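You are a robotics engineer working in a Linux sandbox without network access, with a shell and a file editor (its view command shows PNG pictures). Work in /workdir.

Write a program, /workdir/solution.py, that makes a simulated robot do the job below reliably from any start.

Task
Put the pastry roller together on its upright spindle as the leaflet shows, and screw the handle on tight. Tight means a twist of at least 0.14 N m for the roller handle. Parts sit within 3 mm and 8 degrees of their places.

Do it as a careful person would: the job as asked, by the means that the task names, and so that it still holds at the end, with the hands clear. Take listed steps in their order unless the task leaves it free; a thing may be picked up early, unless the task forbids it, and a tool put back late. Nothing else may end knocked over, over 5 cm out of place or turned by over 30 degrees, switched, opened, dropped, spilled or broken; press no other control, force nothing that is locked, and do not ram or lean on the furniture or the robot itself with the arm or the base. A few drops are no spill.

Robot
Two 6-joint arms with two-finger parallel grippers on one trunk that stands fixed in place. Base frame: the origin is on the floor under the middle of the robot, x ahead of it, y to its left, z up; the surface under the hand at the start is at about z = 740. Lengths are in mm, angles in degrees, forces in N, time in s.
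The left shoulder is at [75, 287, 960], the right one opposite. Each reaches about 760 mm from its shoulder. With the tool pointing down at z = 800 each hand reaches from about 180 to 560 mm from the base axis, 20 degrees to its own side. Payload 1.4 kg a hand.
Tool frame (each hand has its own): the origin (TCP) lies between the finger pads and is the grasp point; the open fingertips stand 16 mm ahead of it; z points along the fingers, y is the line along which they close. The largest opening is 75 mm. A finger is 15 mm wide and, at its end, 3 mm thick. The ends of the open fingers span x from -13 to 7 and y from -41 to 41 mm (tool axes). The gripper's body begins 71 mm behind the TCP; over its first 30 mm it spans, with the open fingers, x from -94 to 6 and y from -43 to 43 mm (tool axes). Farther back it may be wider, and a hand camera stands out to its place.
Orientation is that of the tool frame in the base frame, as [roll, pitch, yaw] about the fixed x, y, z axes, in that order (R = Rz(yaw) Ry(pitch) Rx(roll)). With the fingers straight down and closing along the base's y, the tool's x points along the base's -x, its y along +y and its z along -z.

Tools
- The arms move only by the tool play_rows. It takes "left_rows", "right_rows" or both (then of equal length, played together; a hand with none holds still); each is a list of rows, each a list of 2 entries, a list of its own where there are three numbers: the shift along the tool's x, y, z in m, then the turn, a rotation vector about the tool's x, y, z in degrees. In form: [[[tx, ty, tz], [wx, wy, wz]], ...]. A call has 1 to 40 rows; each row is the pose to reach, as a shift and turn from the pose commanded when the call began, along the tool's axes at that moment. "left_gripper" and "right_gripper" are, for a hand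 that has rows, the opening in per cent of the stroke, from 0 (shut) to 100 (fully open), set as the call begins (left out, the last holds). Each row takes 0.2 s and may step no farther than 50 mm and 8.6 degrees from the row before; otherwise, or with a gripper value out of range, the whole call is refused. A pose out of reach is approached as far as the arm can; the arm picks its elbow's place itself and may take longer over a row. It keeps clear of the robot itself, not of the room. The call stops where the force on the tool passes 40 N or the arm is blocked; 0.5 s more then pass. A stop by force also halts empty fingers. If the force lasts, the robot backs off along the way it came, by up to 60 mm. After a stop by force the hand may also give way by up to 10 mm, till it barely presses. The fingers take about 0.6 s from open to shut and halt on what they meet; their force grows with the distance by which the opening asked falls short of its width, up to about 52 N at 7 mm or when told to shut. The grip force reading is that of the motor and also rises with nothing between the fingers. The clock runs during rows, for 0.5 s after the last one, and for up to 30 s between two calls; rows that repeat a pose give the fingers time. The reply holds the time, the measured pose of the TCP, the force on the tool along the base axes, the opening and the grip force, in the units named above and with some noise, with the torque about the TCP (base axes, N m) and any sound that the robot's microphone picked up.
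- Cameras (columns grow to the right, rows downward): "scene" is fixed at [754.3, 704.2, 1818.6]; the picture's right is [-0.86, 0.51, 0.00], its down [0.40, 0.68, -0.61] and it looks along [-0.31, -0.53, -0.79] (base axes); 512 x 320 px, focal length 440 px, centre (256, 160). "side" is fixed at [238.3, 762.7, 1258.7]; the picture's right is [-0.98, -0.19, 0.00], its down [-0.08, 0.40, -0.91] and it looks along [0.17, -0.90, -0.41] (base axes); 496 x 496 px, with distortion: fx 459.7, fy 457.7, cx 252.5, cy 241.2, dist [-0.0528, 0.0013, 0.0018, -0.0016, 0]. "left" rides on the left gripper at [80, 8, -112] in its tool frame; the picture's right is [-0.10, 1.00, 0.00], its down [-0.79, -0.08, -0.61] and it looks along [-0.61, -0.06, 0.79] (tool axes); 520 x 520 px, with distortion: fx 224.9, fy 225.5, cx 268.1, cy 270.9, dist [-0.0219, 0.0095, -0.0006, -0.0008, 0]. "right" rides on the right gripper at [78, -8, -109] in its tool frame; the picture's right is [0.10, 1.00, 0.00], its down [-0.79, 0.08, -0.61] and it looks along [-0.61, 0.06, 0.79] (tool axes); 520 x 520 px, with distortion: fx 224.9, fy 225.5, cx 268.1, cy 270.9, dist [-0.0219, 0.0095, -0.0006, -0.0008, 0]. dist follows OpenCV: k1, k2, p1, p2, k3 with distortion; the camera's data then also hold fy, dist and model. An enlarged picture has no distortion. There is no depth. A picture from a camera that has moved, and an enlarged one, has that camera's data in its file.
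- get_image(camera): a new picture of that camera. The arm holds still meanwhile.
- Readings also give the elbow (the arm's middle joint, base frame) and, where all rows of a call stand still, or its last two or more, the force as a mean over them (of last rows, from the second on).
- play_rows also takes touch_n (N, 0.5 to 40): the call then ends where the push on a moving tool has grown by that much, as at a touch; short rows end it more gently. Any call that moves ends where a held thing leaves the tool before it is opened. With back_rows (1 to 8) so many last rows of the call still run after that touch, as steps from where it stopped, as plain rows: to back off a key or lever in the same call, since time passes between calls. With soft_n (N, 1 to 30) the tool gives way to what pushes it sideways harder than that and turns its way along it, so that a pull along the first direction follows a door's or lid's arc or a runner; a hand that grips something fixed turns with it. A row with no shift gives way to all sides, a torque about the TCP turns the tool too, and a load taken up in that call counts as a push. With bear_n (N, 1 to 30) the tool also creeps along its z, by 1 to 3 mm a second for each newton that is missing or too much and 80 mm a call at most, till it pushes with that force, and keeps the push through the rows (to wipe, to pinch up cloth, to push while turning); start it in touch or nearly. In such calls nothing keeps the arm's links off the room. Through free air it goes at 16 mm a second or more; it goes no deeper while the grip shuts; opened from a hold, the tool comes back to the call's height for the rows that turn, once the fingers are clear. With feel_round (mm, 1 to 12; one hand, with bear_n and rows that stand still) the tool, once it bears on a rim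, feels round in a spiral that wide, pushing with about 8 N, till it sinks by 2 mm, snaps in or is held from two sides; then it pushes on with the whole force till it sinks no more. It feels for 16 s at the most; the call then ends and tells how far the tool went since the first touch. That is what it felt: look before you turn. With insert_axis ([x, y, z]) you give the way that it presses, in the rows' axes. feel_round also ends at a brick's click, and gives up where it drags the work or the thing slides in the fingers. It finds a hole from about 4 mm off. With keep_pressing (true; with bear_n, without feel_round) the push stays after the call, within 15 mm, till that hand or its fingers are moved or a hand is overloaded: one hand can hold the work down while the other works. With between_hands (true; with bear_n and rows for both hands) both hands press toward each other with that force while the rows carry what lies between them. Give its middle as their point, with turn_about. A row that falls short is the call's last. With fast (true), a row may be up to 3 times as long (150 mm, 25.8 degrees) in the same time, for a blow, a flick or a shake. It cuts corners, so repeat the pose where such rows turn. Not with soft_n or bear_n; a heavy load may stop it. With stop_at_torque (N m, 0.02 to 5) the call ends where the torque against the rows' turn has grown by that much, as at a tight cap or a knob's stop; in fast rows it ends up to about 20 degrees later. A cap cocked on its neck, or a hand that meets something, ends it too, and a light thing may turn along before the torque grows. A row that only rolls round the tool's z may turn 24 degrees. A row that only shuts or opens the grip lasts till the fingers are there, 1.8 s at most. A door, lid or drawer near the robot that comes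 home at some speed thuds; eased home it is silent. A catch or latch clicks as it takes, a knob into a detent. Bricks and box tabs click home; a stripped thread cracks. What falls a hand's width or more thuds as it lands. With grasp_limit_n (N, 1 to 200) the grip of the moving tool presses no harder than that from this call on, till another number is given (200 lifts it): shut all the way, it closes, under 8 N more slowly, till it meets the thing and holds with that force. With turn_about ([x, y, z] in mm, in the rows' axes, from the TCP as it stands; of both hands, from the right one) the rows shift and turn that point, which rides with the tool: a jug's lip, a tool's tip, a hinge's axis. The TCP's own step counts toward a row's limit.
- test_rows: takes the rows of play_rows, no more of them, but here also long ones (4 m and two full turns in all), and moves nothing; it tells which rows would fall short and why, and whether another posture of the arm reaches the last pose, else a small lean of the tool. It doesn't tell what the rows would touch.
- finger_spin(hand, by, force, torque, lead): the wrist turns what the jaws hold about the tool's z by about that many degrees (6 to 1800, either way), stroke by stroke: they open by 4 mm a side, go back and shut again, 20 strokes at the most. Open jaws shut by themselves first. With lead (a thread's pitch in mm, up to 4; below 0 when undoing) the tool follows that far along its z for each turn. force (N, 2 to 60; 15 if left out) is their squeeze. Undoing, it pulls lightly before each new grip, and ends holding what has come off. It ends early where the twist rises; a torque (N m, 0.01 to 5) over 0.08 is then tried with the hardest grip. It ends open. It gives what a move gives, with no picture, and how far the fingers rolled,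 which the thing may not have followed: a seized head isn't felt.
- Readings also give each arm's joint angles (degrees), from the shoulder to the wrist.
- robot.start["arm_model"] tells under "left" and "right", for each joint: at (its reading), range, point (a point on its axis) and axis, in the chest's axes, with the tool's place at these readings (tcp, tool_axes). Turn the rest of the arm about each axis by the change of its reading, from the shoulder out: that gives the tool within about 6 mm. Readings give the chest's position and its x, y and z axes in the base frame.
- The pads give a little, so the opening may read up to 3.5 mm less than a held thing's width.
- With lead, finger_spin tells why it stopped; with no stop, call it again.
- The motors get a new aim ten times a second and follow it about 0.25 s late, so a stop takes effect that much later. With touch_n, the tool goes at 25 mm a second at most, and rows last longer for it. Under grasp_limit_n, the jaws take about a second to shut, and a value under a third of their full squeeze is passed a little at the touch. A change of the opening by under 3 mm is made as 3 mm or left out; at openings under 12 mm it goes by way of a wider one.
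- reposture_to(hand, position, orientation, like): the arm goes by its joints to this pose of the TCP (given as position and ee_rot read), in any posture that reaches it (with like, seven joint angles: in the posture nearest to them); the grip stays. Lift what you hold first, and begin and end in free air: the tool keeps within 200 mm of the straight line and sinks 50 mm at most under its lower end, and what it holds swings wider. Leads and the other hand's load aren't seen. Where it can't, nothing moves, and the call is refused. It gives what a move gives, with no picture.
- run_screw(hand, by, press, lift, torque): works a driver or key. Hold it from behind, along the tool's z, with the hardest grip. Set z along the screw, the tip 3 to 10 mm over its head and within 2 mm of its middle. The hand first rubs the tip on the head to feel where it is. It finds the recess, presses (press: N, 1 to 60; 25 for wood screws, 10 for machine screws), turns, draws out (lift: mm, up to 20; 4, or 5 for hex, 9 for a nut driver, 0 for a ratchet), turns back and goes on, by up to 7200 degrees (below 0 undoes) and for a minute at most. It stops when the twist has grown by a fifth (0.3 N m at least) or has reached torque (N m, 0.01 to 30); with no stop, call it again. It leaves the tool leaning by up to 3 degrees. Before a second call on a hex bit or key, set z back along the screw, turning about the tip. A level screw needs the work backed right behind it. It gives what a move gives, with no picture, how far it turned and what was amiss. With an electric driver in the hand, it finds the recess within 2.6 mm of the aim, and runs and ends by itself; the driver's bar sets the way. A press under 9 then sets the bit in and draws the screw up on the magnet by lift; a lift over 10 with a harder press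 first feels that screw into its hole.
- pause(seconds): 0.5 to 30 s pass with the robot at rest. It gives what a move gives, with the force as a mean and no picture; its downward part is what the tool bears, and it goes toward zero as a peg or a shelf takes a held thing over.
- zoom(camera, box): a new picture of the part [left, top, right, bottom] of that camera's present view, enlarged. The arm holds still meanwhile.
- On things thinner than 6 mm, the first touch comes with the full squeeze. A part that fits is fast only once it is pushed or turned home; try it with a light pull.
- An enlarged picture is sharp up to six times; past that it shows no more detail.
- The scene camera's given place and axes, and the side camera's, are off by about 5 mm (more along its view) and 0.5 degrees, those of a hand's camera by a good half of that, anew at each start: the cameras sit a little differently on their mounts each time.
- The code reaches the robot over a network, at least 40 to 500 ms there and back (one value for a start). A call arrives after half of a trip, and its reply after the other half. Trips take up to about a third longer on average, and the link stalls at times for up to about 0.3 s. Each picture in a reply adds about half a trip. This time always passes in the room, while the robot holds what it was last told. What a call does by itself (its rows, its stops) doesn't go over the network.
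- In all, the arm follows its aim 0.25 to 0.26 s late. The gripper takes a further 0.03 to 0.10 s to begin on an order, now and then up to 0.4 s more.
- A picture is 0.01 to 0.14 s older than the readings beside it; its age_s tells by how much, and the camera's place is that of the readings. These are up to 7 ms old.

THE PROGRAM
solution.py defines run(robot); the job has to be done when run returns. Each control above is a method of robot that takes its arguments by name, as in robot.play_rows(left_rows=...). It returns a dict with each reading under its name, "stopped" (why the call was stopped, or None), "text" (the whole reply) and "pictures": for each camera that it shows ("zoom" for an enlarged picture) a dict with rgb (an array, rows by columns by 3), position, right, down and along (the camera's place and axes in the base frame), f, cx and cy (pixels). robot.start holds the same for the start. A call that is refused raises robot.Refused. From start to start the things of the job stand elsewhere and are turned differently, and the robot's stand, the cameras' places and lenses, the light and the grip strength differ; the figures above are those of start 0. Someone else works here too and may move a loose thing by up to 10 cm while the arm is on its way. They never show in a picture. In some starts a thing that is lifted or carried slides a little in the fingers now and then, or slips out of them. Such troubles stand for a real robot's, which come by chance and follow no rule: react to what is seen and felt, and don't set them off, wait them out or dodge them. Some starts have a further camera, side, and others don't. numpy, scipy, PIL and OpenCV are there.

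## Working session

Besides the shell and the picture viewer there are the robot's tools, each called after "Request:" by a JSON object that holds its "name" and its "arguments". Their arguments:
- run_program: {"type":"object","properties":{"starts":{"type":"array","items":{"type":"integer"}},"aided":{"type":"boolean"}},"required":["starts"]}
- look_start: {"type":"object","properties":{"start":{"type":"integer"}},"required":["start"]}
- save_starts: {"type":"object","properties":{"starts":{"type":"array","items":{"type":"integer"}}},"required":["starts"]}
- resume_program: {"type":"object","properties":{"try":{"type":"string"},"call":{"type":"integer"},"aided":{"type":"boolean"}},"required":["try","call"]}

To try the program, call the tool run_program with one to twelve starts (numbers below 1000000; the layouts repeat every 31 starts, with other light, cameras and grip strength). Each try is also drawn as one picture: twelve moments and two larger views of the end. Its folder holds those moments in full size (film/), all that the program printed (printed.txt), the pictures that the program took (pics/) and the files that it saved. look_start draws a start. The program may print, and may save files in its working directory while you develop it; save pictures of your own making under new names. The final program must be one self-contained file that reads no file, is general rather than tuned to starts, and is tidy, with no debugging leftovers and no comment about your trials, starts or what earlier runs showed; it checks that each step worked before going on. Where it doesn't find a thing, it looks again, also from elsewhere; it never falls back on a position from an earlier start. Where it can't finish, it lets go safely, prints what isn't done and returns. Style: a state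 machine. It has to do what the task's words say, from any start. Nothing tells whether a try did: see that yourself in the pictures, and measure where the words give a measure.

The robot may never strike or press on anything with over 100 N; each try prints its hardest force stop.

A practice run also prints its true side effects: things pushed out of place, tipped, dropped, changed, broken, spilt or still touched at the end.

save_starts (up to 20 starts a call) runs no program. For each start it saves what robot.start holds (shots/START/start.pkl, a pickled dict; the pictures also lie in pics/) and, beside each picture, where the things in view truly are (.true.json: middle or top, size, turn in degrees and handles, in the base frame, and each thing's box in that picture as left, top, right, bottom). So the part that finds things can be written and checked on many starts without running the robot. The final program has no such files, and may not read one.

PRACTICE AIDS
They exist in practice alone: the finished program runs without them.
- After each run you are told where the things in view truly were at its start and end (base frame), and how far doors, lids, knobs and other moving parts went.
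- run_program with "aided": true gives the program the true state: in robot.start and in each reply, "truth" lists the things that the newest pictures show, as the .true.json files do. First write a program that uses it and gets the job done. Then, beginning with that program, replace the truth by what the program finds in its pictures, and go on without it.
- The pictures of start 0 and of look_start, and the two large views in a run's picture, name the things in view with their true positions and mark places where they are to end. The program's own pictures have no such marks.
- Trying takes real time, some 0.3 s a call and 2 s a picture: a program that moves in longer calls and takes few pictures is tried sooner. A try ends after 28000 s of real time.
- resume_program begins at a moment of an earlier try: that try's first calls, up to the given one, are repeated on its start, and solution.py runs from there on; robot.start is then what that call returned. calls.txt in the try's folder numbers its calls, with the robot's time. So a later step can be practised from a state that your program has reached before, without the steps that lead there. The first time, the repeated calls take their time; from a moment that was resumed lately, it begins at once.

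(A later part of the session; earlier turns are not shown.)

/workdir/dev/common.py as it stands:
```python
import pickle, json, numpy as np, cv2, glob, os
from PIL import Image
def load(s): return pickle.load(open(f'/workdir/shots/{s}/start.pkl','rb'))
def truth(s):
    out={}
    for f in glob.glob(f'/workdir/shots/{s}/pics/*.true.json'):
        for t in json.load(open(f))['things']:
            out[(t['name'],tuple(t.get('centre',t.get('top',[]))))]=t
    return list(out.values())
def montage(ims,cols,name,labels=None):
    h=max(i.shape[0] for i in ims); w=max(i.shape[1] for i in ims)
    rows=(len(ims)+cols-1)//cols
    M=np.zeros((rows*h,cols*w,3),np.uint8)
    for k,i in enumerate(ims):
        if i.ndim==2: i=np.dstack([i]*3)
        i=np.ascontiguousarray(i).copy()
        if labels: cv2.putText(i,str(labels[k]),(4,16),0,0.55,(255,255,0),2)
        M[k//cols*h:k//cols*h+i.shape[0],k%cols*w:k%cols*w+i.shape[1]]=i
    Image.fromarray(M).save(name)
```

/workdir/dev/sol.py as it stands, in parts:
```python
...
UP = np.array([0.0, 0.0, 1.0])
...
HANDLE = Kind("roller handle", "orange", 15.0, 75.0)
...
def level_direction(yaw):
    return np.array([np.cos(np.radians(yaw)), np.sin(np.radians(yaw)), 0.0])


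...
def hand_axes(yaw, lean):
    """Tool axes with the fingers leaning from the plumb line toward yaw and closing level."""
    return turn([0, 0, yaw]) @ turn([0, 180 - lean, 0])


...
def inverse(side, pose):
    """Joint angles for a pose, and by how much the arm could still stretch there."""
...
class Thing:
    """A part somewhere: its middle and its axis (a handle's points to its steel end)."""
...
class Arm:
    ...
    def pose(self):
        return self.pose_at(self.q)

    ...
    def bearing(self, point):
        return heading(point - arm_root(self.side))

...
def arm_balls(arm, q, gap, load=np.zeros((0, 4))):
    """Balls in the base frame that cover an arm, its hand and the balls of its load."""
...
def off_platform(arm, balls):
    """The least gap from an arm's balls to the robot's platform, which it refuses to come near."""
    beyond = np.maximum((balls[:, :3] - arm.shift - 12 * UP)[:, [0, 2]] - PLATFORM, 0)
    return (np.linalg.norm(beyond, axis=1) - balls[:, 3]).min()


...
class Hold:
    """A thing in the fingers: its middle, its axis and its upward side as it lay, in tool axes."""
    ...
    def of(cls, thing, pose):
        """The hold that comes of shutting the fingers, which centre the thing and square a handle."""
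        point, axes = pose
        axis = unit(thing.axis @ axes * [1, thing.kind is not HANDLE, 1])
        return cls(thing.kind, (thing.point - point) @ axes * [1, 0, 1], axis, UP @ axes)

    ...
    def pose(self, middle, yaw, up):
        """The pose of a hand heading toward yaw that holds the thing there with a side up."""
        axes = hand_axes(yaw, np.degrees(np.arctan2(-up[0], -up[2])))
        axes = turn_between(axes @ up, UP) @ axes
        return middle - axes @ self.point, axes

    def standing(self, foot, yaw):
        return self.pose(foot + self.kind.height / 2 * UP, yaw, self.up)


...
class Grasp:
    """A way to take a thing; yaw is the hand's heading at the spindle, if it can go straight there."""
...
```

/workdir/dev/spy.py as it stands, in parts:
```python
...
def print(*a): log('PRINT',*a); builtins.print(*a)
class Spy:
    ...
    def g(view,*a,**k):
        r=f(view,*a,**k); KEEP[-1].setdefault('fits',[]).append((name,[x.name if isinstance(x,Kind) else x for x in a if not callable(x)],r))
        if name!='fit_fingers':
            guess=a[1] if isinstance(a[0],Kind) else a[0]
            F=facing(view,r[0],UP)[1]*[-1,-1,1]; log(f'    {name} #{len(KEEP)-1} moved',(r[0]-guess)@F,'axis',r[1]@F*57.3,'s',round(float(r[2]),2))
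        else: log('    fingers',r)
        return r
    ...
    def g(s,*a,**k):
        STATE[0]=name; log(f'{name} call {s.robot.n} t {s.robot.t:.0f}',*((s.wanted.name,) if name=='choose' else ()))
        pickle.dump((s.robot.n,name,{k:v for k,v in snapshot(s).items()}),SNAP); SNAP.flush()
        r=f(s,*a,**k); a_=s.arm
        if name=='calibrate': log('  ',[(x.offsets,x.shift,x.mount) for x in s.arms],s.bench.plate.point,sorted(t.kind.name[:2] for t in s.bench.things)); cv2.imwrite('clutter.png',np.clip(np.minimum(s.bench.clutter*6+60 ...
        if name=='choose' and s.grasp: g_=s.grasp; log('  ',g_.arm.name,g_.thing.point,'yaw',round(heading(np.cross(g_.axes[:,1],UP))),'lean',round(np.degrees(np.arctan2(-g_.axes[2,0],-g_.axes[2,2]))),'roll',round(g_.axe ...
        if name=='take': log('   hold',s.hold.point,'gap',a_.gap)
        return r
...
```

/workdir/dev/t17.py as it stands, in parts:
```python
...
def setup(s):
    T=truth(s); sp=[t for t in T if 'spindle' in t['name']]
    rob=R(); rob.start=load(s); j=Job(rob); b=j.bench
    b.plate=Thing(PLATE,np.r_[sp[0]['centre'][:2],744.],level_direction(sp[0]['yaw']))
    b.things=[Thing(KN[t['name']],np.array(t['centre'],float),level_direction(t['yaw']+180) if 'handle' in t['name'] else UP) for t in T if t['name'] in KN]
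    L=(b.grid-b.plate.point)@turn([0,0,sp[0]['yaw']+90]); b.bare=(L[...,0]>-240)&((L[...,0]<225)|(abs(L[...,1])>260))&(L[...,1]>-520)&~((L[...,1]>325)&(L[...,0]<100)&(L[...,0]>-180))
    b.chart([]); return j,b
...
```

Request:
{"name": "resume_program", "arguments": {"try": "020_start2", "call": 235, "aided": true}}

```text
start 2: the program ran to its end; ended at 814 s after 108 calls; force stops 0; side effects: none; picture: runs/024_start2/film.png
truly, at the start (base frame, mm): crimping wheel middle [310.0, 3.0, 746.0], turned 60.0 degrees; long spacer middle [480.0, 148.0, 749.0], turned -96.0 degrees; spiked wheel middle [467.0, 37.0, 746.0], turned 58.0 degrees; short spacer middle [381.0, -317.0, 745.0], turned 141.0 degrees; spiked wheel middle [374.0, 147.0, 746.0], turned 130.0 degrees; short spacer middle [487.0, -67.0, 745.0], turned 166.0 degrees; spiked wheel middle [281.0, -100.0, 746.0], turned 71.0 degrees; long spacer middle [343.0, -385.0, 749.0], turned 57.0 degrees; crimping wheel middle [467.0, -205.0, 746.0], turned 28.0 degrees; end collar middle [587.0, -162.0, 744.0], turned -116.0 degrees; roller handle middle [291.0, -288.0, 754.0], turned -124.0 degrees; short card divider middle [348.0, 367.0, 766.0], turned 2.0 degrees; roller spindle middle [407.0, -70.0, 853.0], turned -88.0 degrees; short card divider middle [349.0, 331.0, 766.0], turned 2.0 degrees; mooncake tin lid middle [461.0, 583.0, 851.0], turned to 112.0 degrees (shut 0.0, open 112.0); short card divider middle [351.0, 295.0, 766.0], turned 2.0 degrees
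truly, at the end (base frame, mm): crimping wheel middle [406.0, -70.0, 829.0], turned 42.0 degrees; long spacer middle [407.0, -70.0, 917.0], turned -130.0 degrees; spiked wheel middle [407.0, -70.0, 902.0], turned 40.0 degrees; short spacer middle [407.0, -70.0, 870.0], turned 174.0 degrees; spiked wheel middle [406.0, -70.0, 881.0], turned 109.0 degrees; short spacer middle [407.0, -70.0, 891.0], turned 157.0 degrees; spiked wheel middle [407.0, -70.0, 859.0], turned 60.0 degrees; long spacer middle [406.0, -70.0, 844.0], turned 103.0 degrees; crimping wheel middle [407.0, -70.0, 932.0], turned 46.0 degrees; end collar middle [407.0, -70.0, 943.0], turned -102.0 degrees; roller handle middle [407.0, -70.0, 991.0], turned -120.0 degrees; short card divider middle [349.0, 331.0, 766.0], turned 2.0 degrees; short card divider middle [351.0, 295.0, 766.0], turned 2.0 degrees; short card divider middle [348.0, 367.0, 766.0], turned 2.0 degrees; long card divider middle [352.0, 259.0, 766.0], turned 2.0 degrees; divider stand middle [350.0, 313.0, 750.0], turned -88.0 degrees
truly, parts that move: mooncake tin lid turns from 0 (shut) to 112 (open) degrees: 112 at the start, 112 to 112 on the way, 112 at the end
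Setback: the right arm can't reach that way.
Setback: the right arm can't reach that way.
Setback: the right arm can't reach that way.
Setback: the right arm can't reach that way.
Setback: the right arm can't reach that way.
Setback: the right arm can't reach that way.
Setback: the right arm can't reach that way.
Setback: the right arm can't reach that way.
Setback: the right arm can't reach that way.
Setback: the right arm can't reach that way.
Setback: the right arm can't reach that way.
Setback: the right arm can't reach that way.
Setback: the right arm can't reach that way.
While drawing clear: the right arm can't reach that way.
Not done: the handle is not tight.
```

```bash
cd /workdir/runs && cat 024*/log.txt | cut -c1-210 | head -90
```

```text
choose call 235 t 0 roller handle
   right [ 286.9 -297.9  754. ] yaw -120 lean -10 roll 0 gap 54.0 syaw 98
approach call 235 t 0
    fit_part #1 moved [-1.9  0.1 -0.2] axis [-56.4  10.2   1.1] s 0.61
take call 239 t 619
    settle 1 [-2.4  0.2 -2.2]
    nudge 1 0.9
    STOP 242 stopped in row 13 (right hand): the force on the tool changed by as much as was asked; the commanded pose now lies on the row's line, as far along as 
    fit_part #2 moved [-0.9 -0.6 -0.1] axis [-56.6   8.8  -0.1] s 0.66
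   hold [6.1 0.  6.5] gap 29.0
align call 245 t 633
    settle 4 [-0.7  0.5  3.1]
    fit_part #3 moved [ 0.5 -0.   0.3] axis [  1.    0.3 -57.3] s 0.73
    fit_tip #3 moved [ 5.1 -0.1  1.8] axis [-0.   2.1 57.3] s 0.69
    ERR roller right [-1.2 -0.9  1.1] miss [-3.5  0.7 21.6] tilt [-1.  -0.3]
    nudge 4 0.4
enter call 254 t 654
    fit_part #4 moved [-0.6  0.  -0.1] axis [  2.7   2.5 -57.2] s 0.76
    fit_tip #4 moved [-0.3 -0.4  0.3] axis [-0.2  1.2 57.3] s 0.76
    ERR roller right [-1.4  0.   1.1] miss [-1.4  4.   8.7] tilt [-2.6 -2.6]
    nudge 4 1.6
    joint #5 [ 0.8 -0.9 -0.4] gap 9.2 s 0.71 F [-1.3, 0.3, 0.9] [([408.0, -73.0, 995.0], -82.0, 4), ([407.0, -70.0, 853.0], -88.0, 0)]
retry call 262 t 663
align call 263 t 666
    settle 1 [4.1 1.6 8.5]
    fit_part #6 moved [ 0.3 -0.2  0. ] axis [ -0.1  -1.5 -57.3] s 0.73
    fit_tip #6 moved [-2.1  0.1 -0.1] axis [-0.1  1.9 57.3] s 0.64
    ERR roller right [ 1.4 -0.   0.2] miss [ 4.9 -5.5 19.7] tilt [-0.   1.5]
    settle 1 [-0.7 -0.4  6.6]
    fit_part #7 moved [ 0.2  0.1 -0.6] axis [ -0.3  -0.1 -57.3] s 0.74
    fit_tip #7 moved [ 1.2 -0.  -0.3] axis [-0.   0.7 57.3] s 0.69
    ERR roller right [-0.1 -0.2  0.8] miss [-0.2  0.7 17.3] tilt [0.3 0.2]
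    nudge 4 3.3
    settle 1 [-0.9 -1.1  8.3]
    fit_part #8 moved [0.1 0.1 0.4] axis [  0.5   0.4 -57.3] s 0.74
    fit_tip #8 moved [ 1.7 -0.3  0.1] axis [ 0.1 -0.3 57.3] s 0.68
    ERR roller right [-1.6 -0.6  1.1] miss [-1.   1.7 19.6] tilt [-0.5 -0.4]
    nudge 4 3.0
    settle 1 [1.8 0.8 4.5]
    fit_part #9 moved [-0.4  0.   0.3] axis [  1.    0.  -57.3] s 0.74
    fit_tip #9 moved [-1.1  0.7 -0. ] axis [-0.2  1.8 57.3] s 0.69
    ERR roller right [-0.2 -1.1  1.4] miss [ 3.3 -2.4 15.9] tilt [-1.  -0.1]
    nudge 4 0.9
enter call 283 t 694
    fit_part #10 moved [-0.  -0.2 -0.6] axis [  1.    0.5 -57.3] s 0.75
    fit_tip #10 moved [ 0.7  0.  -0.2] axis [ 0.1  1.5 57.3] s 0.7
    ERR roller right [-0.9 -0.7  0.6] miss [-0.3 -0.3  7.1] tilt [-0.9 -0.6]
    nudge 3 0.3
    joint #11 [-0.5  0.5 -0.4] gap 9.4 s 0.63 F [-0.2, 0.8, 2.0] [([405.0, -68.0, 995.0], -82.0, 2), ([406.0, -69.0, 853.0], -88.0, 0)]
retry call 290 t 703
align call 291 t 706
    settle 1 [-2.2 -0.8  3.3]
    fit_part #12 moved [ 0.4 -0.1  0.5] axis [ -0.1   1.  -57.3] s 0.74
    fit_tip #12 moved [-0.6 -0.4  0.4] axis [ 0.1  1.7 57.3] s 0.7
    ERR roller right [-0.2 -0.5  0.9] miss [-1.   3.3 14.4] tilt [ 0.2 -1. ]
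    nudge 4 0.7
enter call 297 t 714
    fit_part #13 moved [-0.1  0.3 -0.4] axis [ -0.2  -0.3 -57.3] s 0.75
    fit_tip #13 moved [-0.3  0.3 -0.3] axis [-0.1  1.2 57.3] s 0.73
    ERR roller right [-0.1 -0.7  0.6] miss [-2.1  0.4  5.1] tilt [0.2 0.3]
    nudge 4 1.3
    joint #14 [ 1.2 -2.3 -0.3] gap 9.5 s 0.59 F [-0.6, -1.1, 2.9] [([408.0, -73.0, 995.0], -82.0, 2), ([408.0, -69.0, 853.0], -88.0, 1)]
retry call 305 t 724
align call 306 t 727
    settle 1 [-1.4  0.3  4.2]
    fit_part #15 moved [-0.3 -0.1 -0. ] axis [  0.2   0.3 -57.3] s 0.75
    fit_tip #15 moved [1.  0.1 0.2] axis [ 0.1  1.7 57.3] s 0.69
    ERR roller right [-1.  -0.9  0.5] miss [-0.7  1.3 15. ] tilt [-0.1 -0.3]
    nudge 4 0.8
enter call 312 t 734
    fit_part #16 moved [ 0.2 -0.1  0.2] axis [  2.    0.2 -57.3] s 0.74
    fit_tip #16 moved [-0.3 -0.3 -0.3] axis [-0.2  0.8 57.3] s 0.75
    ERR roller right [-0.2 -0.4  1.4] miss [1.4 1.8 5.9] tilt [-2.  -0.3]
    nudge 4 1.3
    joint #17 [ 1.  -2.2  0.2] gap 7.4 s 0.78 F [0.8, 0.1, 1.6] [([408.0, -72.0, 992.0], -82.0, 1), ([407.0, -71.0, 853.0], -88.0, 1)]
engage call 320 t 744
    joint #18 [-1.  -3.8  3.7] gap 6.1 s 0.64 F [2.5, -2.0, -6.9] [([405.0, -69.0, 994.0], 147.0, 0), ([406.0, -70.0, 855.0], -89.0, 1)]
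regrip call 327 t 764
    joint #19 [ 2.1 -5.6  0.7] gap 6.3 s 0.68 F [-0.3, -1.2, 1.2] [([407.0, -70.0, 992.0], 147.0, 0), ([407.0, -70.0, 853.0], -89.0, 0)]
screw call 330 t 774
    gaps [28.8, 28.8, 28.6, 28.6] Tz [0.14, 0.1, 0.1, 0.08] grip 11.7 F [-0.1, -6.8, 0.6]
regrip call 335 t 786
screw call 337 t 795
    gaps [25.9, 25.9, 25.9, 25.9] Tz [0.12, 0.14, 0.1, 0.05] grip 7.7 F [1.0, -5.7, -0.3]
recover call 342 t 808
PRINT Setback: the right arm can't reach that way.
recover call 342 t 808
PRINT Setback: the right arm can't reach that way.
recover call 342 t 808
PRINT Setback: the right arm can't reach that way.
```

```bash
cd /workdir/dev && cat > t23.py <<'E'
import pickle,sys,glob,numpy as np
np.set_printoptions(precision=2,suppress=True,linewidth=220,formatter={'float':lambda x:f'{x:6.2f}'})
M=pickle.load(open(sorted(glob.glob('/workdir/runs/*'+sys.argv[1]+'*/moves.pkl'))[-1],'rb'))
lo,hi=int(sys.argv[2]),int(sys.argv[3])
for m in M:
    if lo<=m['call']<=hi:
        print(m['call'],m['state'][:5].ljust(5),'N' if m['nudge'] else ' ',''.join('-+'[f] for f in m['forth']),'da',m['a1']-m['a0'],'dq',m['q1']-m['q0'],'lag',m['a1']-m['q1'],'' if m['ok'] else 'STOP')
print(m['q1'])
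E
python t23.py 024 240 320
```

```text
240 take    -++--+ da [  3.40   2.79   3.49  -8.04   0.23   7.49] dq [  3.39   2.74   3.61  -7.94   0.17   8.05] lag [ -0.16   0.71   0.87  -1.42  -1.15   0.71] 
241 take  N -++--+ da [ -0.09   0.00   0.00  -0.56  -0.27   0.02] dq [ -0.02   0.01   0.21  -0.78  -0.13  -0.03] lag [ -0.24   0.70   0.66  -1.20  -1.29   0.76] 
242 take    -++--+ da [  0.20   6.60   0.94  -7.68   0.85  -0.52] dq [ -0.04   7.30   1.60  -8.87  -0.44   0.24] lag [  0.00   0.00   0.00   0.00   0.00   0.00] STOP
244 take    -++--+ da [  0.00   0.00   0.00   0.00   0.00   0.00] dq [ -0.20  -0.03   0.00  -0.18  -0.04  -0.07] lag [  0.20   0.03  -0.00   0.18   0.04   0.07] 
245 take    ---+-+ da [ -0.44 -16.69  -5.58  19.95  -1.32   0.70] dq [ -0.06 -15.74  -4.23  18.89  -0.07   0.14] lag [ -0.18  -0.92  -1.35   1.24  -1.22   0.63] 
249 align   -++--+ da [ 26.08  22.23 -57.06  25.20 -70.29 -184.01] dq [ 26.49  21.06 -57.97  26.27 -68.68 -183.63] lag [ -0.40   1.20   0.87  -1.08  -1.70  -0.35] 
251 align N -++--+ da [  0.00   0.60   0.00  -0.51  -1.54   0.00] dq [  0.01   1.58   0.23  -0.70  -1.47  -0.61] lag [ -0.41   0.22   0.63  -0.90  -1.78   0.26] 
252 align N -++--+ da [ -0.15   0.00  -0.00  -0.00  -0.80   0.42] dq [ -0.02   0.00   0.07  -0.59  -0.80   0.40] lag [ -0.54   0.21   0.56  -0.31  -1.78   0.28] 
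253 align N -++--+ da [ -0.24  -0.00   0.11   0.00  -0.40   0.76] dq [ -0.23  -0.25   0.39  -1.27  -0.26   2.27] lag [ -0.55   0.46   0.28   0.96  -1.93  -1.23] 
254 align N -++--+ da [ -0.04   0.00   0.03  -0.00  -0.16   0.39] dq [ -0.08  -0.03   0.15  -0.01  -0.27   0.00] lag [ -0.52   0.49   0.16   0.97  -1.82  -0.84] 
255 enter   -++--+ da [ -0.00   0.68   2.35  -3.04  -0.00   0.01] dq [ -0.06   0.02   2.02  -1.24  -0.00  -0.07] lag [ -0.46   1.15   0.49  -0.84  -1.82  -0.76] 
257 enter N -++--+ da [ -0.00   0.20  -0.00  -1.36  -0.53  -0.00] dq [ -0.04  -0.03   0.79  -2.92  -0.32   0.10] lag [ -0.42   1.38  -0.29   0.72  -2.03  -0.86] 
258 enter N -++--+ da [  0.00   0.00   0.22   0.00  -0.45   0.19] dq [  0.01   0.88   0.14   1.21  -0.73  -1.13] lag [ -0.42   0.50  -0.22  -0.49  -1.75   0.47] 
259 enter N -++--+ da [ -0.20   0.00  -0.00  -0.44  -0.54  -0.00] dq [ -0.22   0.14  -0.15   0.82  -0.52  -0.96] lag [ -0.40   0.36  -0.07  -1.75  -1.76   1.42] 
260 enter N -++--+ da [ -0.05  -0.00   0.00  -0.58  -0.33   0.00] dq [ -0.06  -0.02  -0.02  -0.15  -0.35   0.22] lag [ -0.39   0.37  -0.05  -2.18  -1.75   1.20] 
261 enter   -++--+ da [ -0.00   0.70   1.76  -2.49  -0.00   0.03] dq [ -0.14   0.54   0.30  -0.74  -0.04  -0.55] lag [ -0.25   0.53   1.40  -3.92  -1.70   1.78] 
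263 retry   ---+-+ da [ -0.14  -2.76  -5.10   7.69  -0.04  -0.55] dq [ -0.04   0.04  -3.22   5.21  -0.06  -0.41] lag [ -0.36  -2.26  -0.48  -1.44  -1.68   1.64] 
264 align   -++--+ da [  1.66  -0.43   2.64  -6.64   4.89   3.74] dq [  1.79  -3.47   1.16  -6.78   4.86   5.03] lag [ -0.49   0.78   1.00  -1.30  -1.66   0.34] 
266 align   -++--+ da [ -0.47   0.39   0.09   2.32  -0.26  -2.22] dq [ -0.53   0.25  -0.27   3.95  -0.12  -2.74] lag [ -0.43   0.92   1.37  -2.93  -1.80   0.86] 
268 align N -++--+ da [ -0.00   0.28   0.00  -0.35  -0.66   0.00] dq [ -0.04   0.07   1.04  -2.61  -0.75   0.52] lag [ -0.39   1.14   0.33  -0.66  -1.71   0.34] 
269 align N -++--+ da [ -0.13   0.00   0.27   0.00  -0.52   0.67] dq [ -0.07   0.11   0.07  -0.15  -0.31   0.27] lag [ -0.45   1.02   0.52  -0.51  -1.92   0.74] 
270 align N -++--+ da [ -0.13   0.00   0.23   0.00  -0.48   0.63] dq [ -0.16   0.30  -0.13   0.26  -0.76  -0.15] lag [ -0.42   0.73   0.89  -0.77  -1.65   1.52] 
271 align N -++--+ da [ -0.13   0.00   0.25   0.00  -0.28   0.56] dq [ -0.02   0.03   1.60  -1.91  -0.20   2.96] lag [ -0.52   0.70  -0.46   1.14  -1.73  -0.88] 
272 align   -++--+ da [  0.42  -0.17  -1.32   2.00   1.74  -2.62] dq [  0.30  -0.27  -3.30   5.48   1.82  -3.54] lag [ -0.40   0.80   1.53  -2.35  -1.80   0.04] 
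274 align N -++--+ da [  0.00   0.42  -0.00  -0.73  -0.99   0.00] dq [ -0.10   0.88   0.10  -0.14  -0.98  -0.90] lag [ -0.30   0.34   1.42  -2.93  -1.82   0.94] 
275 align N -++--+ da [  0.00  -0.00   0.00  -0.29  -0.50   0.00] dq [ -0.01  -0.07   0.88  -2.86  -0.25   1.19] lag [ -0.29   0.41   0.55  -0.37  -2.07  -0.25] 
276 align N -++--+ da [ -0.16   0.00   0.27   0.00  -0.87   0.99] dq [  0.02  -0.03   0.66  -0.49  -1.18   0.89] lag [ -0.47   0.44   0.16   0.12  -1.76  -0.15] 
277 align N -++--+ da [ -0.38   0.00  -0.00   0.00  -0.38   0.19] dq [ -0.45   0.18  -0.13   1.99  -0.43  -1.46] lag [ -0.40   0.26   0.29  -1.86  -1.71   1.49] 
278 align   -++--+ da [  1.03  -0.96   0.31  -2.39   3.47   2.00] dq [  1.09  -1.31  -0.07  -3.33   3.51   3.71] lag [ -0.46   0.61   0.67  -0.92  -1.75  -0.22] 
280 align N -++--+ da [ -0.35  -0.00   0.58   0.00  -0.33   0.46] dq [ -0.29  -0.08   0.51  -0.41  -0.35   0.30] lag [ -0.52   0.69   0.74  -0.51  -1.73  -0.05] 
281 align N -++--+ da [ -0.14  -0.00   0.34   0.00  -0.23   0.34] dq [ -0.27   0.06   0.07   0.23  -0.36  -0.21] lag [ -0.39   0.63   1.01  -0.75  -1.60   0.50] 
282 align N -++--+ da [  0.00  -0.00   0.24   0.00  -0.28   0.15] dq [ -0.05  -0.18   0.84  -0.52  -0.25   0.56] lag [ -0.35   0.81   0.41  -0.23  -1.63   0.10] 
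283 align N -++--+ da [  0.00  -0.00   0.00  -0.42  -0.18   0.00] dq [  0.00   0.22  -0.27   0.39  -0.13  -0.36] lag [ -0.35   0.59   0.68  -1.04  -1.68   0.45] 
284 enter   -++--+ da [ -0.00   0.46   1.54  -2.01  -0.00   0.01] dq [ -0.00  -0.03   1.45  -2.22   0.06   0.16] lag [ -0.35   1.08   0.77  -0.82  -1.74   0.30] 
286 enter N -++--+ da [  0.00   0.22   0.06  -0.21  -0.74   0.00] dq [ -0.01   0.55  -0.12   0.17  -0.43  -0.23] lag [ -0.34   0.75   0.95  -1.21  -2.05   0.54] 
287 enter N -++--+ da [  0.00  -0.00   0.00  -0.05  -0.41   0.00] dq [  0.02  -0.00   0.12  -0.30  -0.65   0.20] lag [ -0.36   0.76   0.83  -0.96  -1.82   0.34] 
288 enter N -++--+ da [ -0.08   0.00   0.00  -0.02  -0.00   0.00] dq [ -0.03   0.16   0.05  -0.00   0.02  -0.35] lag [ -0.40   0.60   0.79  -0.98  -1.84   0.69] 
289 enter   -++--+ da [ -0.00   0.71   1.91  -2.63  -0.00   0.01] dq [  0.03   0.48   0.94  -1.11  -0.80   0.19] lag [ -0.43   0.83   1.75  -2.51  -1.04   0.51] 
291 retry   ---+-+ da [  0.03  -3.02  -5.44   6.25  -0.80   0.19] dq [ -0.01  -0.62  -1.39   0.61  -0.30   1.50] lag [ -0.39  -1.57  -2.30   3.13  -1.54  -0.80] 
292 align   -++--+ da [  0.12   2.21   0.85   1.97   2.62  -3.82] dq [  0.05  -0.47  -2.26   6.62   2.86  -4.41] lag [ -0.32   1.11   0.81  -1.52  -1.78  -0.21] 
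294 align N -++--+ da [ -0.08   0.06  -0.00  -0.90  -0.00  -0.00] dq [ -0.04   0.08   0.09  -1.36  -0.11  -0.15] lag [ -0.37   1.09   0.72  -1.07  -1.68  -0.06] 
295 align N -++--+ da [ -0.12   0.00   0.22   0.00  -0.17   0.21] dq [ -0.05  -0.09   0.45  -0.34  -0.22   0.20] lag [ -0.44   1.18   0.50  -0.72  -1.63  -0.05] 
296 align N -++--+ da [ -0.12   0.00   0.01   0.00  -0.10   0.14] dq [ -0.19   0.35  -0.17   0.36  -0.04  -0.39] lag [ -0.37   0.84   0.67  -1.08  -1.69   0.48] 
297 align N -++--+ da [ -0.01  -0.00   0.00   0.00  -0.36   0.25] dq [ -0.07  -0.05   0.01  -0.05  -0.31   0.13] lag [ -0.31   0.88   0.66  -1.03  -1.73   0.60] 
298 enter   -++--+ da [ -0.00   0.44   1.56  -2.01  -0.00   0.01] dq [  0.00   0.07   1.78  -1.95   0.02  -0.11] lag [ -0.31   1.25   0.44  -1.09  -1.75   0.71] 
300 enter N -++--+ da [  0.00   0.16   0.00  -0.21  -0.35   0.00] dq [  0.02   0.73   0.35  -1.33  -0.27   0.95] lag [ -0.33   0.67   0.09   0.03  -1.82  -0.24] 
301 enter N -++--+ da [ -0.23   0.00   0.00   0.00  -0.82   0.36] dq [ -0.00  -0.11   0.19  -0.73  -0.80   1.12] lag [ -0.56   0.78  -0.09   0.76  -1.84  -1.00] 
302 enter N -++--+ da [ -0.33   0.00   0.03   0.00  -0.31   0.20] dq [ -0.43   0.24  -0.40   1.00  -0.31  -1.08] lag [ -0.46   0.55   0.33  -0.24  -1.84   0.28] 
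303 enter N -++--+ da [  0.00   0.00   0.10   0.00  -0.39   0.13] dq [ -0.13   0.01   0.06  -0.02  -0.43  -0.05] lag [ -0.33   0.53   0.37  -0.22  -1.80   0.46] 
304 enter   -++--+ da [ -0.00   0.65   1.71  -2.37  -0.00   0.01] dq [ -0.03   0.03   1.27  -1.70  -0.58   0.21] lag [ -0.30   1.16   0.81  -0.89  -1.21   0.26] 
306 retry   ---+-+ da [ -0.03  -3.36  -4.51   4.65  -0.58   0.22] dq [ -0.04  -0.11  -3.12   4.80  -0.04  -0.49] lag [ -0.28  -2.10  -0.57  -1.04  -1.76   0.97] 
307 align   -++--+ da [  0.81   2.08   1.01   0.50   2.18  -1.26] dq [  0.91  -0.75  -0.60   1.01   2.05  -1.03] lag [ -0.38   0.73   1.03  -1.54  -1.63   0.73] 
309 align N -++--+ da [ -0.00   0.13   0.00  -0.47  -0.26   0.00] dq [ -0.01  -0.06   0.37  -1.21  -0.31   0.12] lag [ -0.38   0.92   0.66  -0.80  -1.57   0.61] 
310 align N -++--+ da [ -0.00  -0.00   0.08   0.00   0.00   0.17] dq [  0.01   0.01  -0.00  -0.07   0.00   0.07] lag [ -0.39   0.91   0.75  -0.72  -1.58   0.71] 
311 align N -++--+ da [ -0.02  -0.00   0.11   0.00  -0.02   0.19] dq [  0.02   0.06  -0.04   0.09   0.09  -0.01] lag [ -0.42   0.85   0.90  -0.82  -1.69   0.91] 
312 align N -++--+ da [ -0.03  -0.00   0.08   0.00  -0.09   0.20] dq [ -0.02   0.03  -0.05   0.11  -0.00  -0.12] lag [ -0.44   0.82   1.03  -0.92  -1.78   1.23] 
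313 enter   -++--+ da [ -0.00   0.50   1.76  -2.28  -0.00   0.01] dq [ -0.01   0.48   1.45  -1.05  -0.10  -0.18] lag [ -0.43   0.84   1.35  -2.15  -1.68   1.42] 
315 enter N -++--+ da [ -0.22   0.03  -0.00  -0.33   0.00   0.00] dq [ -0.15   0.73  -0.03   0.06   0.08  -0.16] lag [ -0.49   0.13   1.37  -2.53  -1.76   1.58] 
316 enter N -++--+ da [ -0.19  -0.00   0.00  -0.28  -0.53   0.00] dq [ -0.26   0.05  -0.01   0.26  -0.44  -0.29] lag [ -0.43   0.09   1.39  -3.07  -1.86   1.87] 
317 enter N -++--+ da [ -0.01  -0.00   0.00  -0.37  -0.35   0.00] dq [  0.01  -0.04   0.11  -1.11  -0.37   0.38] lag [ -0.44   0.13   1.27  -2.34  -1.84   1.49] 
318 enter N -++--+ da [ -0.07   0.00   0.09   0.00  -0.17   0.50] dq [ -0.05  -0.07   0.10  -0.25  -0.30   0.19] lag [ -0.46   0.19   1.27  -2.09  -1.71   1.80] 
319 enter   -++--+ da [ -0.00   0.65   1.72  -2.38  -0.00   0.01] dq [ -0.13   0.23   1.04  -0.87   0.07  -0.31] lag [ -0.33   0.61   1.95  -3.60  -1.78   2.12] 
[ -4.41 -29.36 100.79  77.97  89.39  -0.53]
```

```bash
cd /workdir/dev && cat > t24.py <<'E'
from t17 import *
j,b=setup(2); a=j.arms[1]
for lean in (-20,-10,5):
  th=Thing(HANDLE,np.array([300,-300,754.]),np.array([1.,0,0])); g=Grasp(a,th,hand_axes(180,lean),54); h=Hold.of(th,g.pose())
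  for P in [(375,-129),(407,-70),(553,66)]:
    P=np.array([*P,0.]); br=a.bearing(P); print('lean',lean,P,'bearing',round(br), 'hold',h.point)
    for sw in (65,50,35,20,0,-35,-50,-65):
        p=h.standing(P+955*UP,br+sw); q,s=inverse(-1,p); qb,sb=inverse(-1,(p[0]-58*level_direction(br+sw),p[1])); qu,su=inverse(-1,(p[0]+60*UP,p[1]))
        if lean==-10 or sw in(65,0): print('   ',sw,q,round(s),'| back',qb,round(sb),'| up',qu,round(su),'plat',round(off_platform(a,arm_balls(a,q,30))))
E
python t24.py
```

```text
lean -20 [ 375. -129.    0.] bearing 28 hold [ 6. -0.  5.]
    65 [  5.  11. 103.  62.  20. -86.] 149 | back [  -5.   20.   94.   89.   22. -114.] 121 | up [  5.  11.  90.  75.  20. -86.] 111 plat 62
    0 [ 28. -26. 147. -11.  90.  -0.] 311 | back [ 28. -44. 154.   0.  90.   0.] 340 | up [ 28. -29. 134.   4.  90.  -0.] 261 plat 62
lean -20 [407. -70.   0.] bearing 34 hold [ 6. -0.  5.]
    65 [ 13.  20.  92.  55.  21. -76.] 115 | back [   5.   27.   82.   81.   20. -101.] 89 | up [ 13.  20.  79.  68.  21. -76.] 81 plat 62
    0 [ 34. -11. 137. -16.  90.   0.] 271 | back [ 34. -26. 147. -11.  90.   0.] 311 | up [ 34. -15. 126.  -1.  90.   0.] 228 plat 62
lean -20 [553.  66.   0.] bearing 37 hold [ 6. -0.  5.]
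    65 [ 23.  68.  14.  69.  23. -59.] -35 | back [ 17.  68.  14.  82.  21. -73.] -44 | up [ 23.  63.  14.  74.  23. -59.] -59 plat 62
    0 [37. 31. 87. -8. 90. -0.] 102 | back [ 37.  19. 105. -14.  90.   0.] 155 | up [37. 29. 76.  5. 90. -0.] 75 plat 62
lean -10 [ 375. -129.    0.] bearing 28 hold [ 6. -0.  4.]
    65 [  2.  16. 104.  67.  10. -97.] 152 | back [  -8.   28.   92.  108.   15. -139.] 116 | up [  2.  14.  93.  81.  10. -97.] 118 plat 62
    50 [  3.  -5. 135.  -4.  18. -34.] 262 | back [ -9.  -1. 123.  42.  10. -74.] 219 | up [  3. -10. 124.  11.  18. -34.] 221 plat 62
    35 [  7. -14. 147. -25.  35. -15.] 311 | back [ -6. -22. 149. -11.  23. -25.] 320 | up [  7. -20. 136.  -8.  35. -15.] 268 plat 62
    20 [ 14. -22. 154. -30.  56.  -7.] 339 | back [  3. -37. 160. -18.  45. -10.] 364 | up [ 14. -28. 142. -12.  56.  -7.] 292 plat 62
    0 [ 28. -27. 157. -30.  90.  -0.] 353 | back [ 28. -49. 164. -15.  90.  -0.] 383 | up [ 28. -33. 145. -12.  90.  -0.] 303 plat 62
    -35 [ 50. -14. 147. -25. 145.  15.] 311 | back [ 63. -22. 149. -11. 157.  25.] 320 | up [ 50. -20. 136.  -8. 145.  15.] 268 plat 62
    -50 [ 54.  -5. 135.  -4. 162.  34.] 262 | back [ 66.  -1. 123.  42. 170.  74.] 219 | up [ 54. -10. 124.  11. 162.  34.] 221 plat 62
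    -65 [ 55.  16. 104.  67. 170.  97.] 152 | back [ 65.  28.  92. 108. 165. 139.] 116 | up [ 55.  14.  93.  81. 170.  97.] 118 plat 62
lean -10 [407. -70.   0.] bearing 34 hold [ 6. -0.  4.]
    65 [ 11.  21.  97.  47.  10. -75.] 131 | back [   2.   34.   79.   98.   12. -122.] 82 | up [ 11.  19.  86.  60.  10. -75.] 99 plat 62
    50 [ 12.   6. 125. -12.  21. -27.] 225 | back [  3.   4. 122.  12.  13. -47.] 213 | up [ 12.   1. 115.   2.  21. -27.] 190 plat 62
    35 [ 16.  -1. 137. -29.  38. -13.] 269 | back [  6.  -9. 142. -22.  29. -18.] 290 | up [ 16.  -7. 127. -14.  38. -13.] 232 plat 62
    20 [ 22.  -7. 143. -35.  59.  -6.] 296 | back [ 14. -20. 152. -30.  51.  -8.] 332 | up [ 22. -14. 134. -18.  59.  -6.] 257 plat 62
    0 [ 34. -10. 147. -36.  90.  -0.] 310 | back [ 34. -27. 157. -30.  90.   0.] 353 | up [ 34. -17. 137. -19.  90.  -0.] 269 plat 62
    -35 [ 51.  -1. 137. -29. 142.  13.] 269 | back [ 61.  -9. 142. -22. 151.  18.] 290 | up [ 51.  -7. 127. -14. 142.  13.] 232 plat 62
    -50 [ 55.   6. 125. -12. 159.  27.] 225 | back [ 64.   4. 122.  12. 167.  47.] 213 | up [ 55.   1. 115.   2. 159.  27.] 190 plat 62
    -65 [ 56.  21.  97.  47. 170.  75.] 131 | back [ 65.  34.  79.  98. 168. 122.] 82 | up [ 56.  19.  86.  60. 170.  75.] 99 plat 62
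lean -10 [553.  66.   0.] bearing 37 hold [ 6. -0.  4.]
    65 [ 22.  72.  14.  49.  14. -44.] -3 | back [ 16.  71.  14.  72.  11. -66.] -23 | up [ 22.  66.  14.  55.  14. -44.] -25 plat 62
    50 [ 23.  46.  68.  -3.  28. -19.] 58 | back [ 17.  40.  76.  -0.  23. -25.] 75 | up [ 23.  45.  57.  10.  28. -19.] 36 plat 62
    35 [ 26.  38.  84. -18.  45. -10.] 95 | back [ 21.  30.  97. -21.  40. -12.] 131 | up [ 26.  35.  75.  -6.  45. -10.] 73 plat 62
    20 [ 30.  33.  94. -25.  64.  -5.] 120 | back [ 26.  23. 109. -30.  60.  -6.] 168 | up [ 30.  29.  85. -13.  64.  -5.] 97 plat 62
    0 [ 37.  30.  98. -28.  90.  -0.] 133 | back [ 37.  19. 115. -34.  90.   0.] 188 | up [ 37.  26.  90. -16.  90.  -0.] 110 plat 62
    -35 [ 47.  38.  84. -18. 135.  10.] 95 | back [ 52.  30.  97. -21. 140.  12.] 131 | up [ 47.  35.  75.  -6. 135.  10.] 73 plat 62
    -50 [ 50.  46.  68.  -3. 152.  19.] 58 | back [ 56.  40.  76.  -0. 157.  25.] 75 | up [ 50.  45.  57.  10. 152.  19.] 36 plat 62
    -65 [ 51.  72.  14.  49. 166.  44.] -3 | back [ 57.  71.  14.  72. 169.  66.] -23 | up [ 51.  66.  14.  55. 166.  44.] -25 plat 62
lean 5 [ 375. -129.    0.] bearing 28 hold [ 6. -0.  2.]
    65 [ -0.  43. 109. 173.   6. 126.] 167 | back [-10.  43.  97. 150.  14. 160.] 130 | up [ -0.  34. 107. 183.   6. 126.] 161 plat 62
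    0 [ 28. -15. 169. -69.  90.  -0.] 405 | back [ 28. -43. 178. -50.  90.   0.] 446 | up [ 28. -31. 159. -43.  90.  -0.] 364 plat 62
lean 5 [407. -70.   0.] bearing 34 hold [ 6. -0.  2.]
    65 [   9.   45.  109. -147.    5.   83.] 168 | back [  0.  52.  83. 166.  10. 149.] 91 | up [   9.   36.  108. -137.    5.   83.] 163 plat 62
    0 [ 34.   0. 157. -72.  90.  -0.] 354 | back [ 34. -15. 169. -69.  90.  -0.] 405 | up [ 34. -14. 150. -51.  90.  -0.] 323 plat 62
lean 5 [553.  66.   0.] bearing 37 hold [ 6. -0.  2.]
    65 [ 21.  65.  57. -62.  10.  29.] 36 | back [ 15.  75.  43. -87.   6.  59.] 17 | up [ 21.  60.  52. -52.  10.  29.] 29 plat 62
    0 [ 37.  35. 107. -57.  90.   0.] 163 | back [ 37.  25. 124. -64.  90.  -0.] 220 | up [ 37.  28. 103. -45.  90.   0.] 148 plat 62
```

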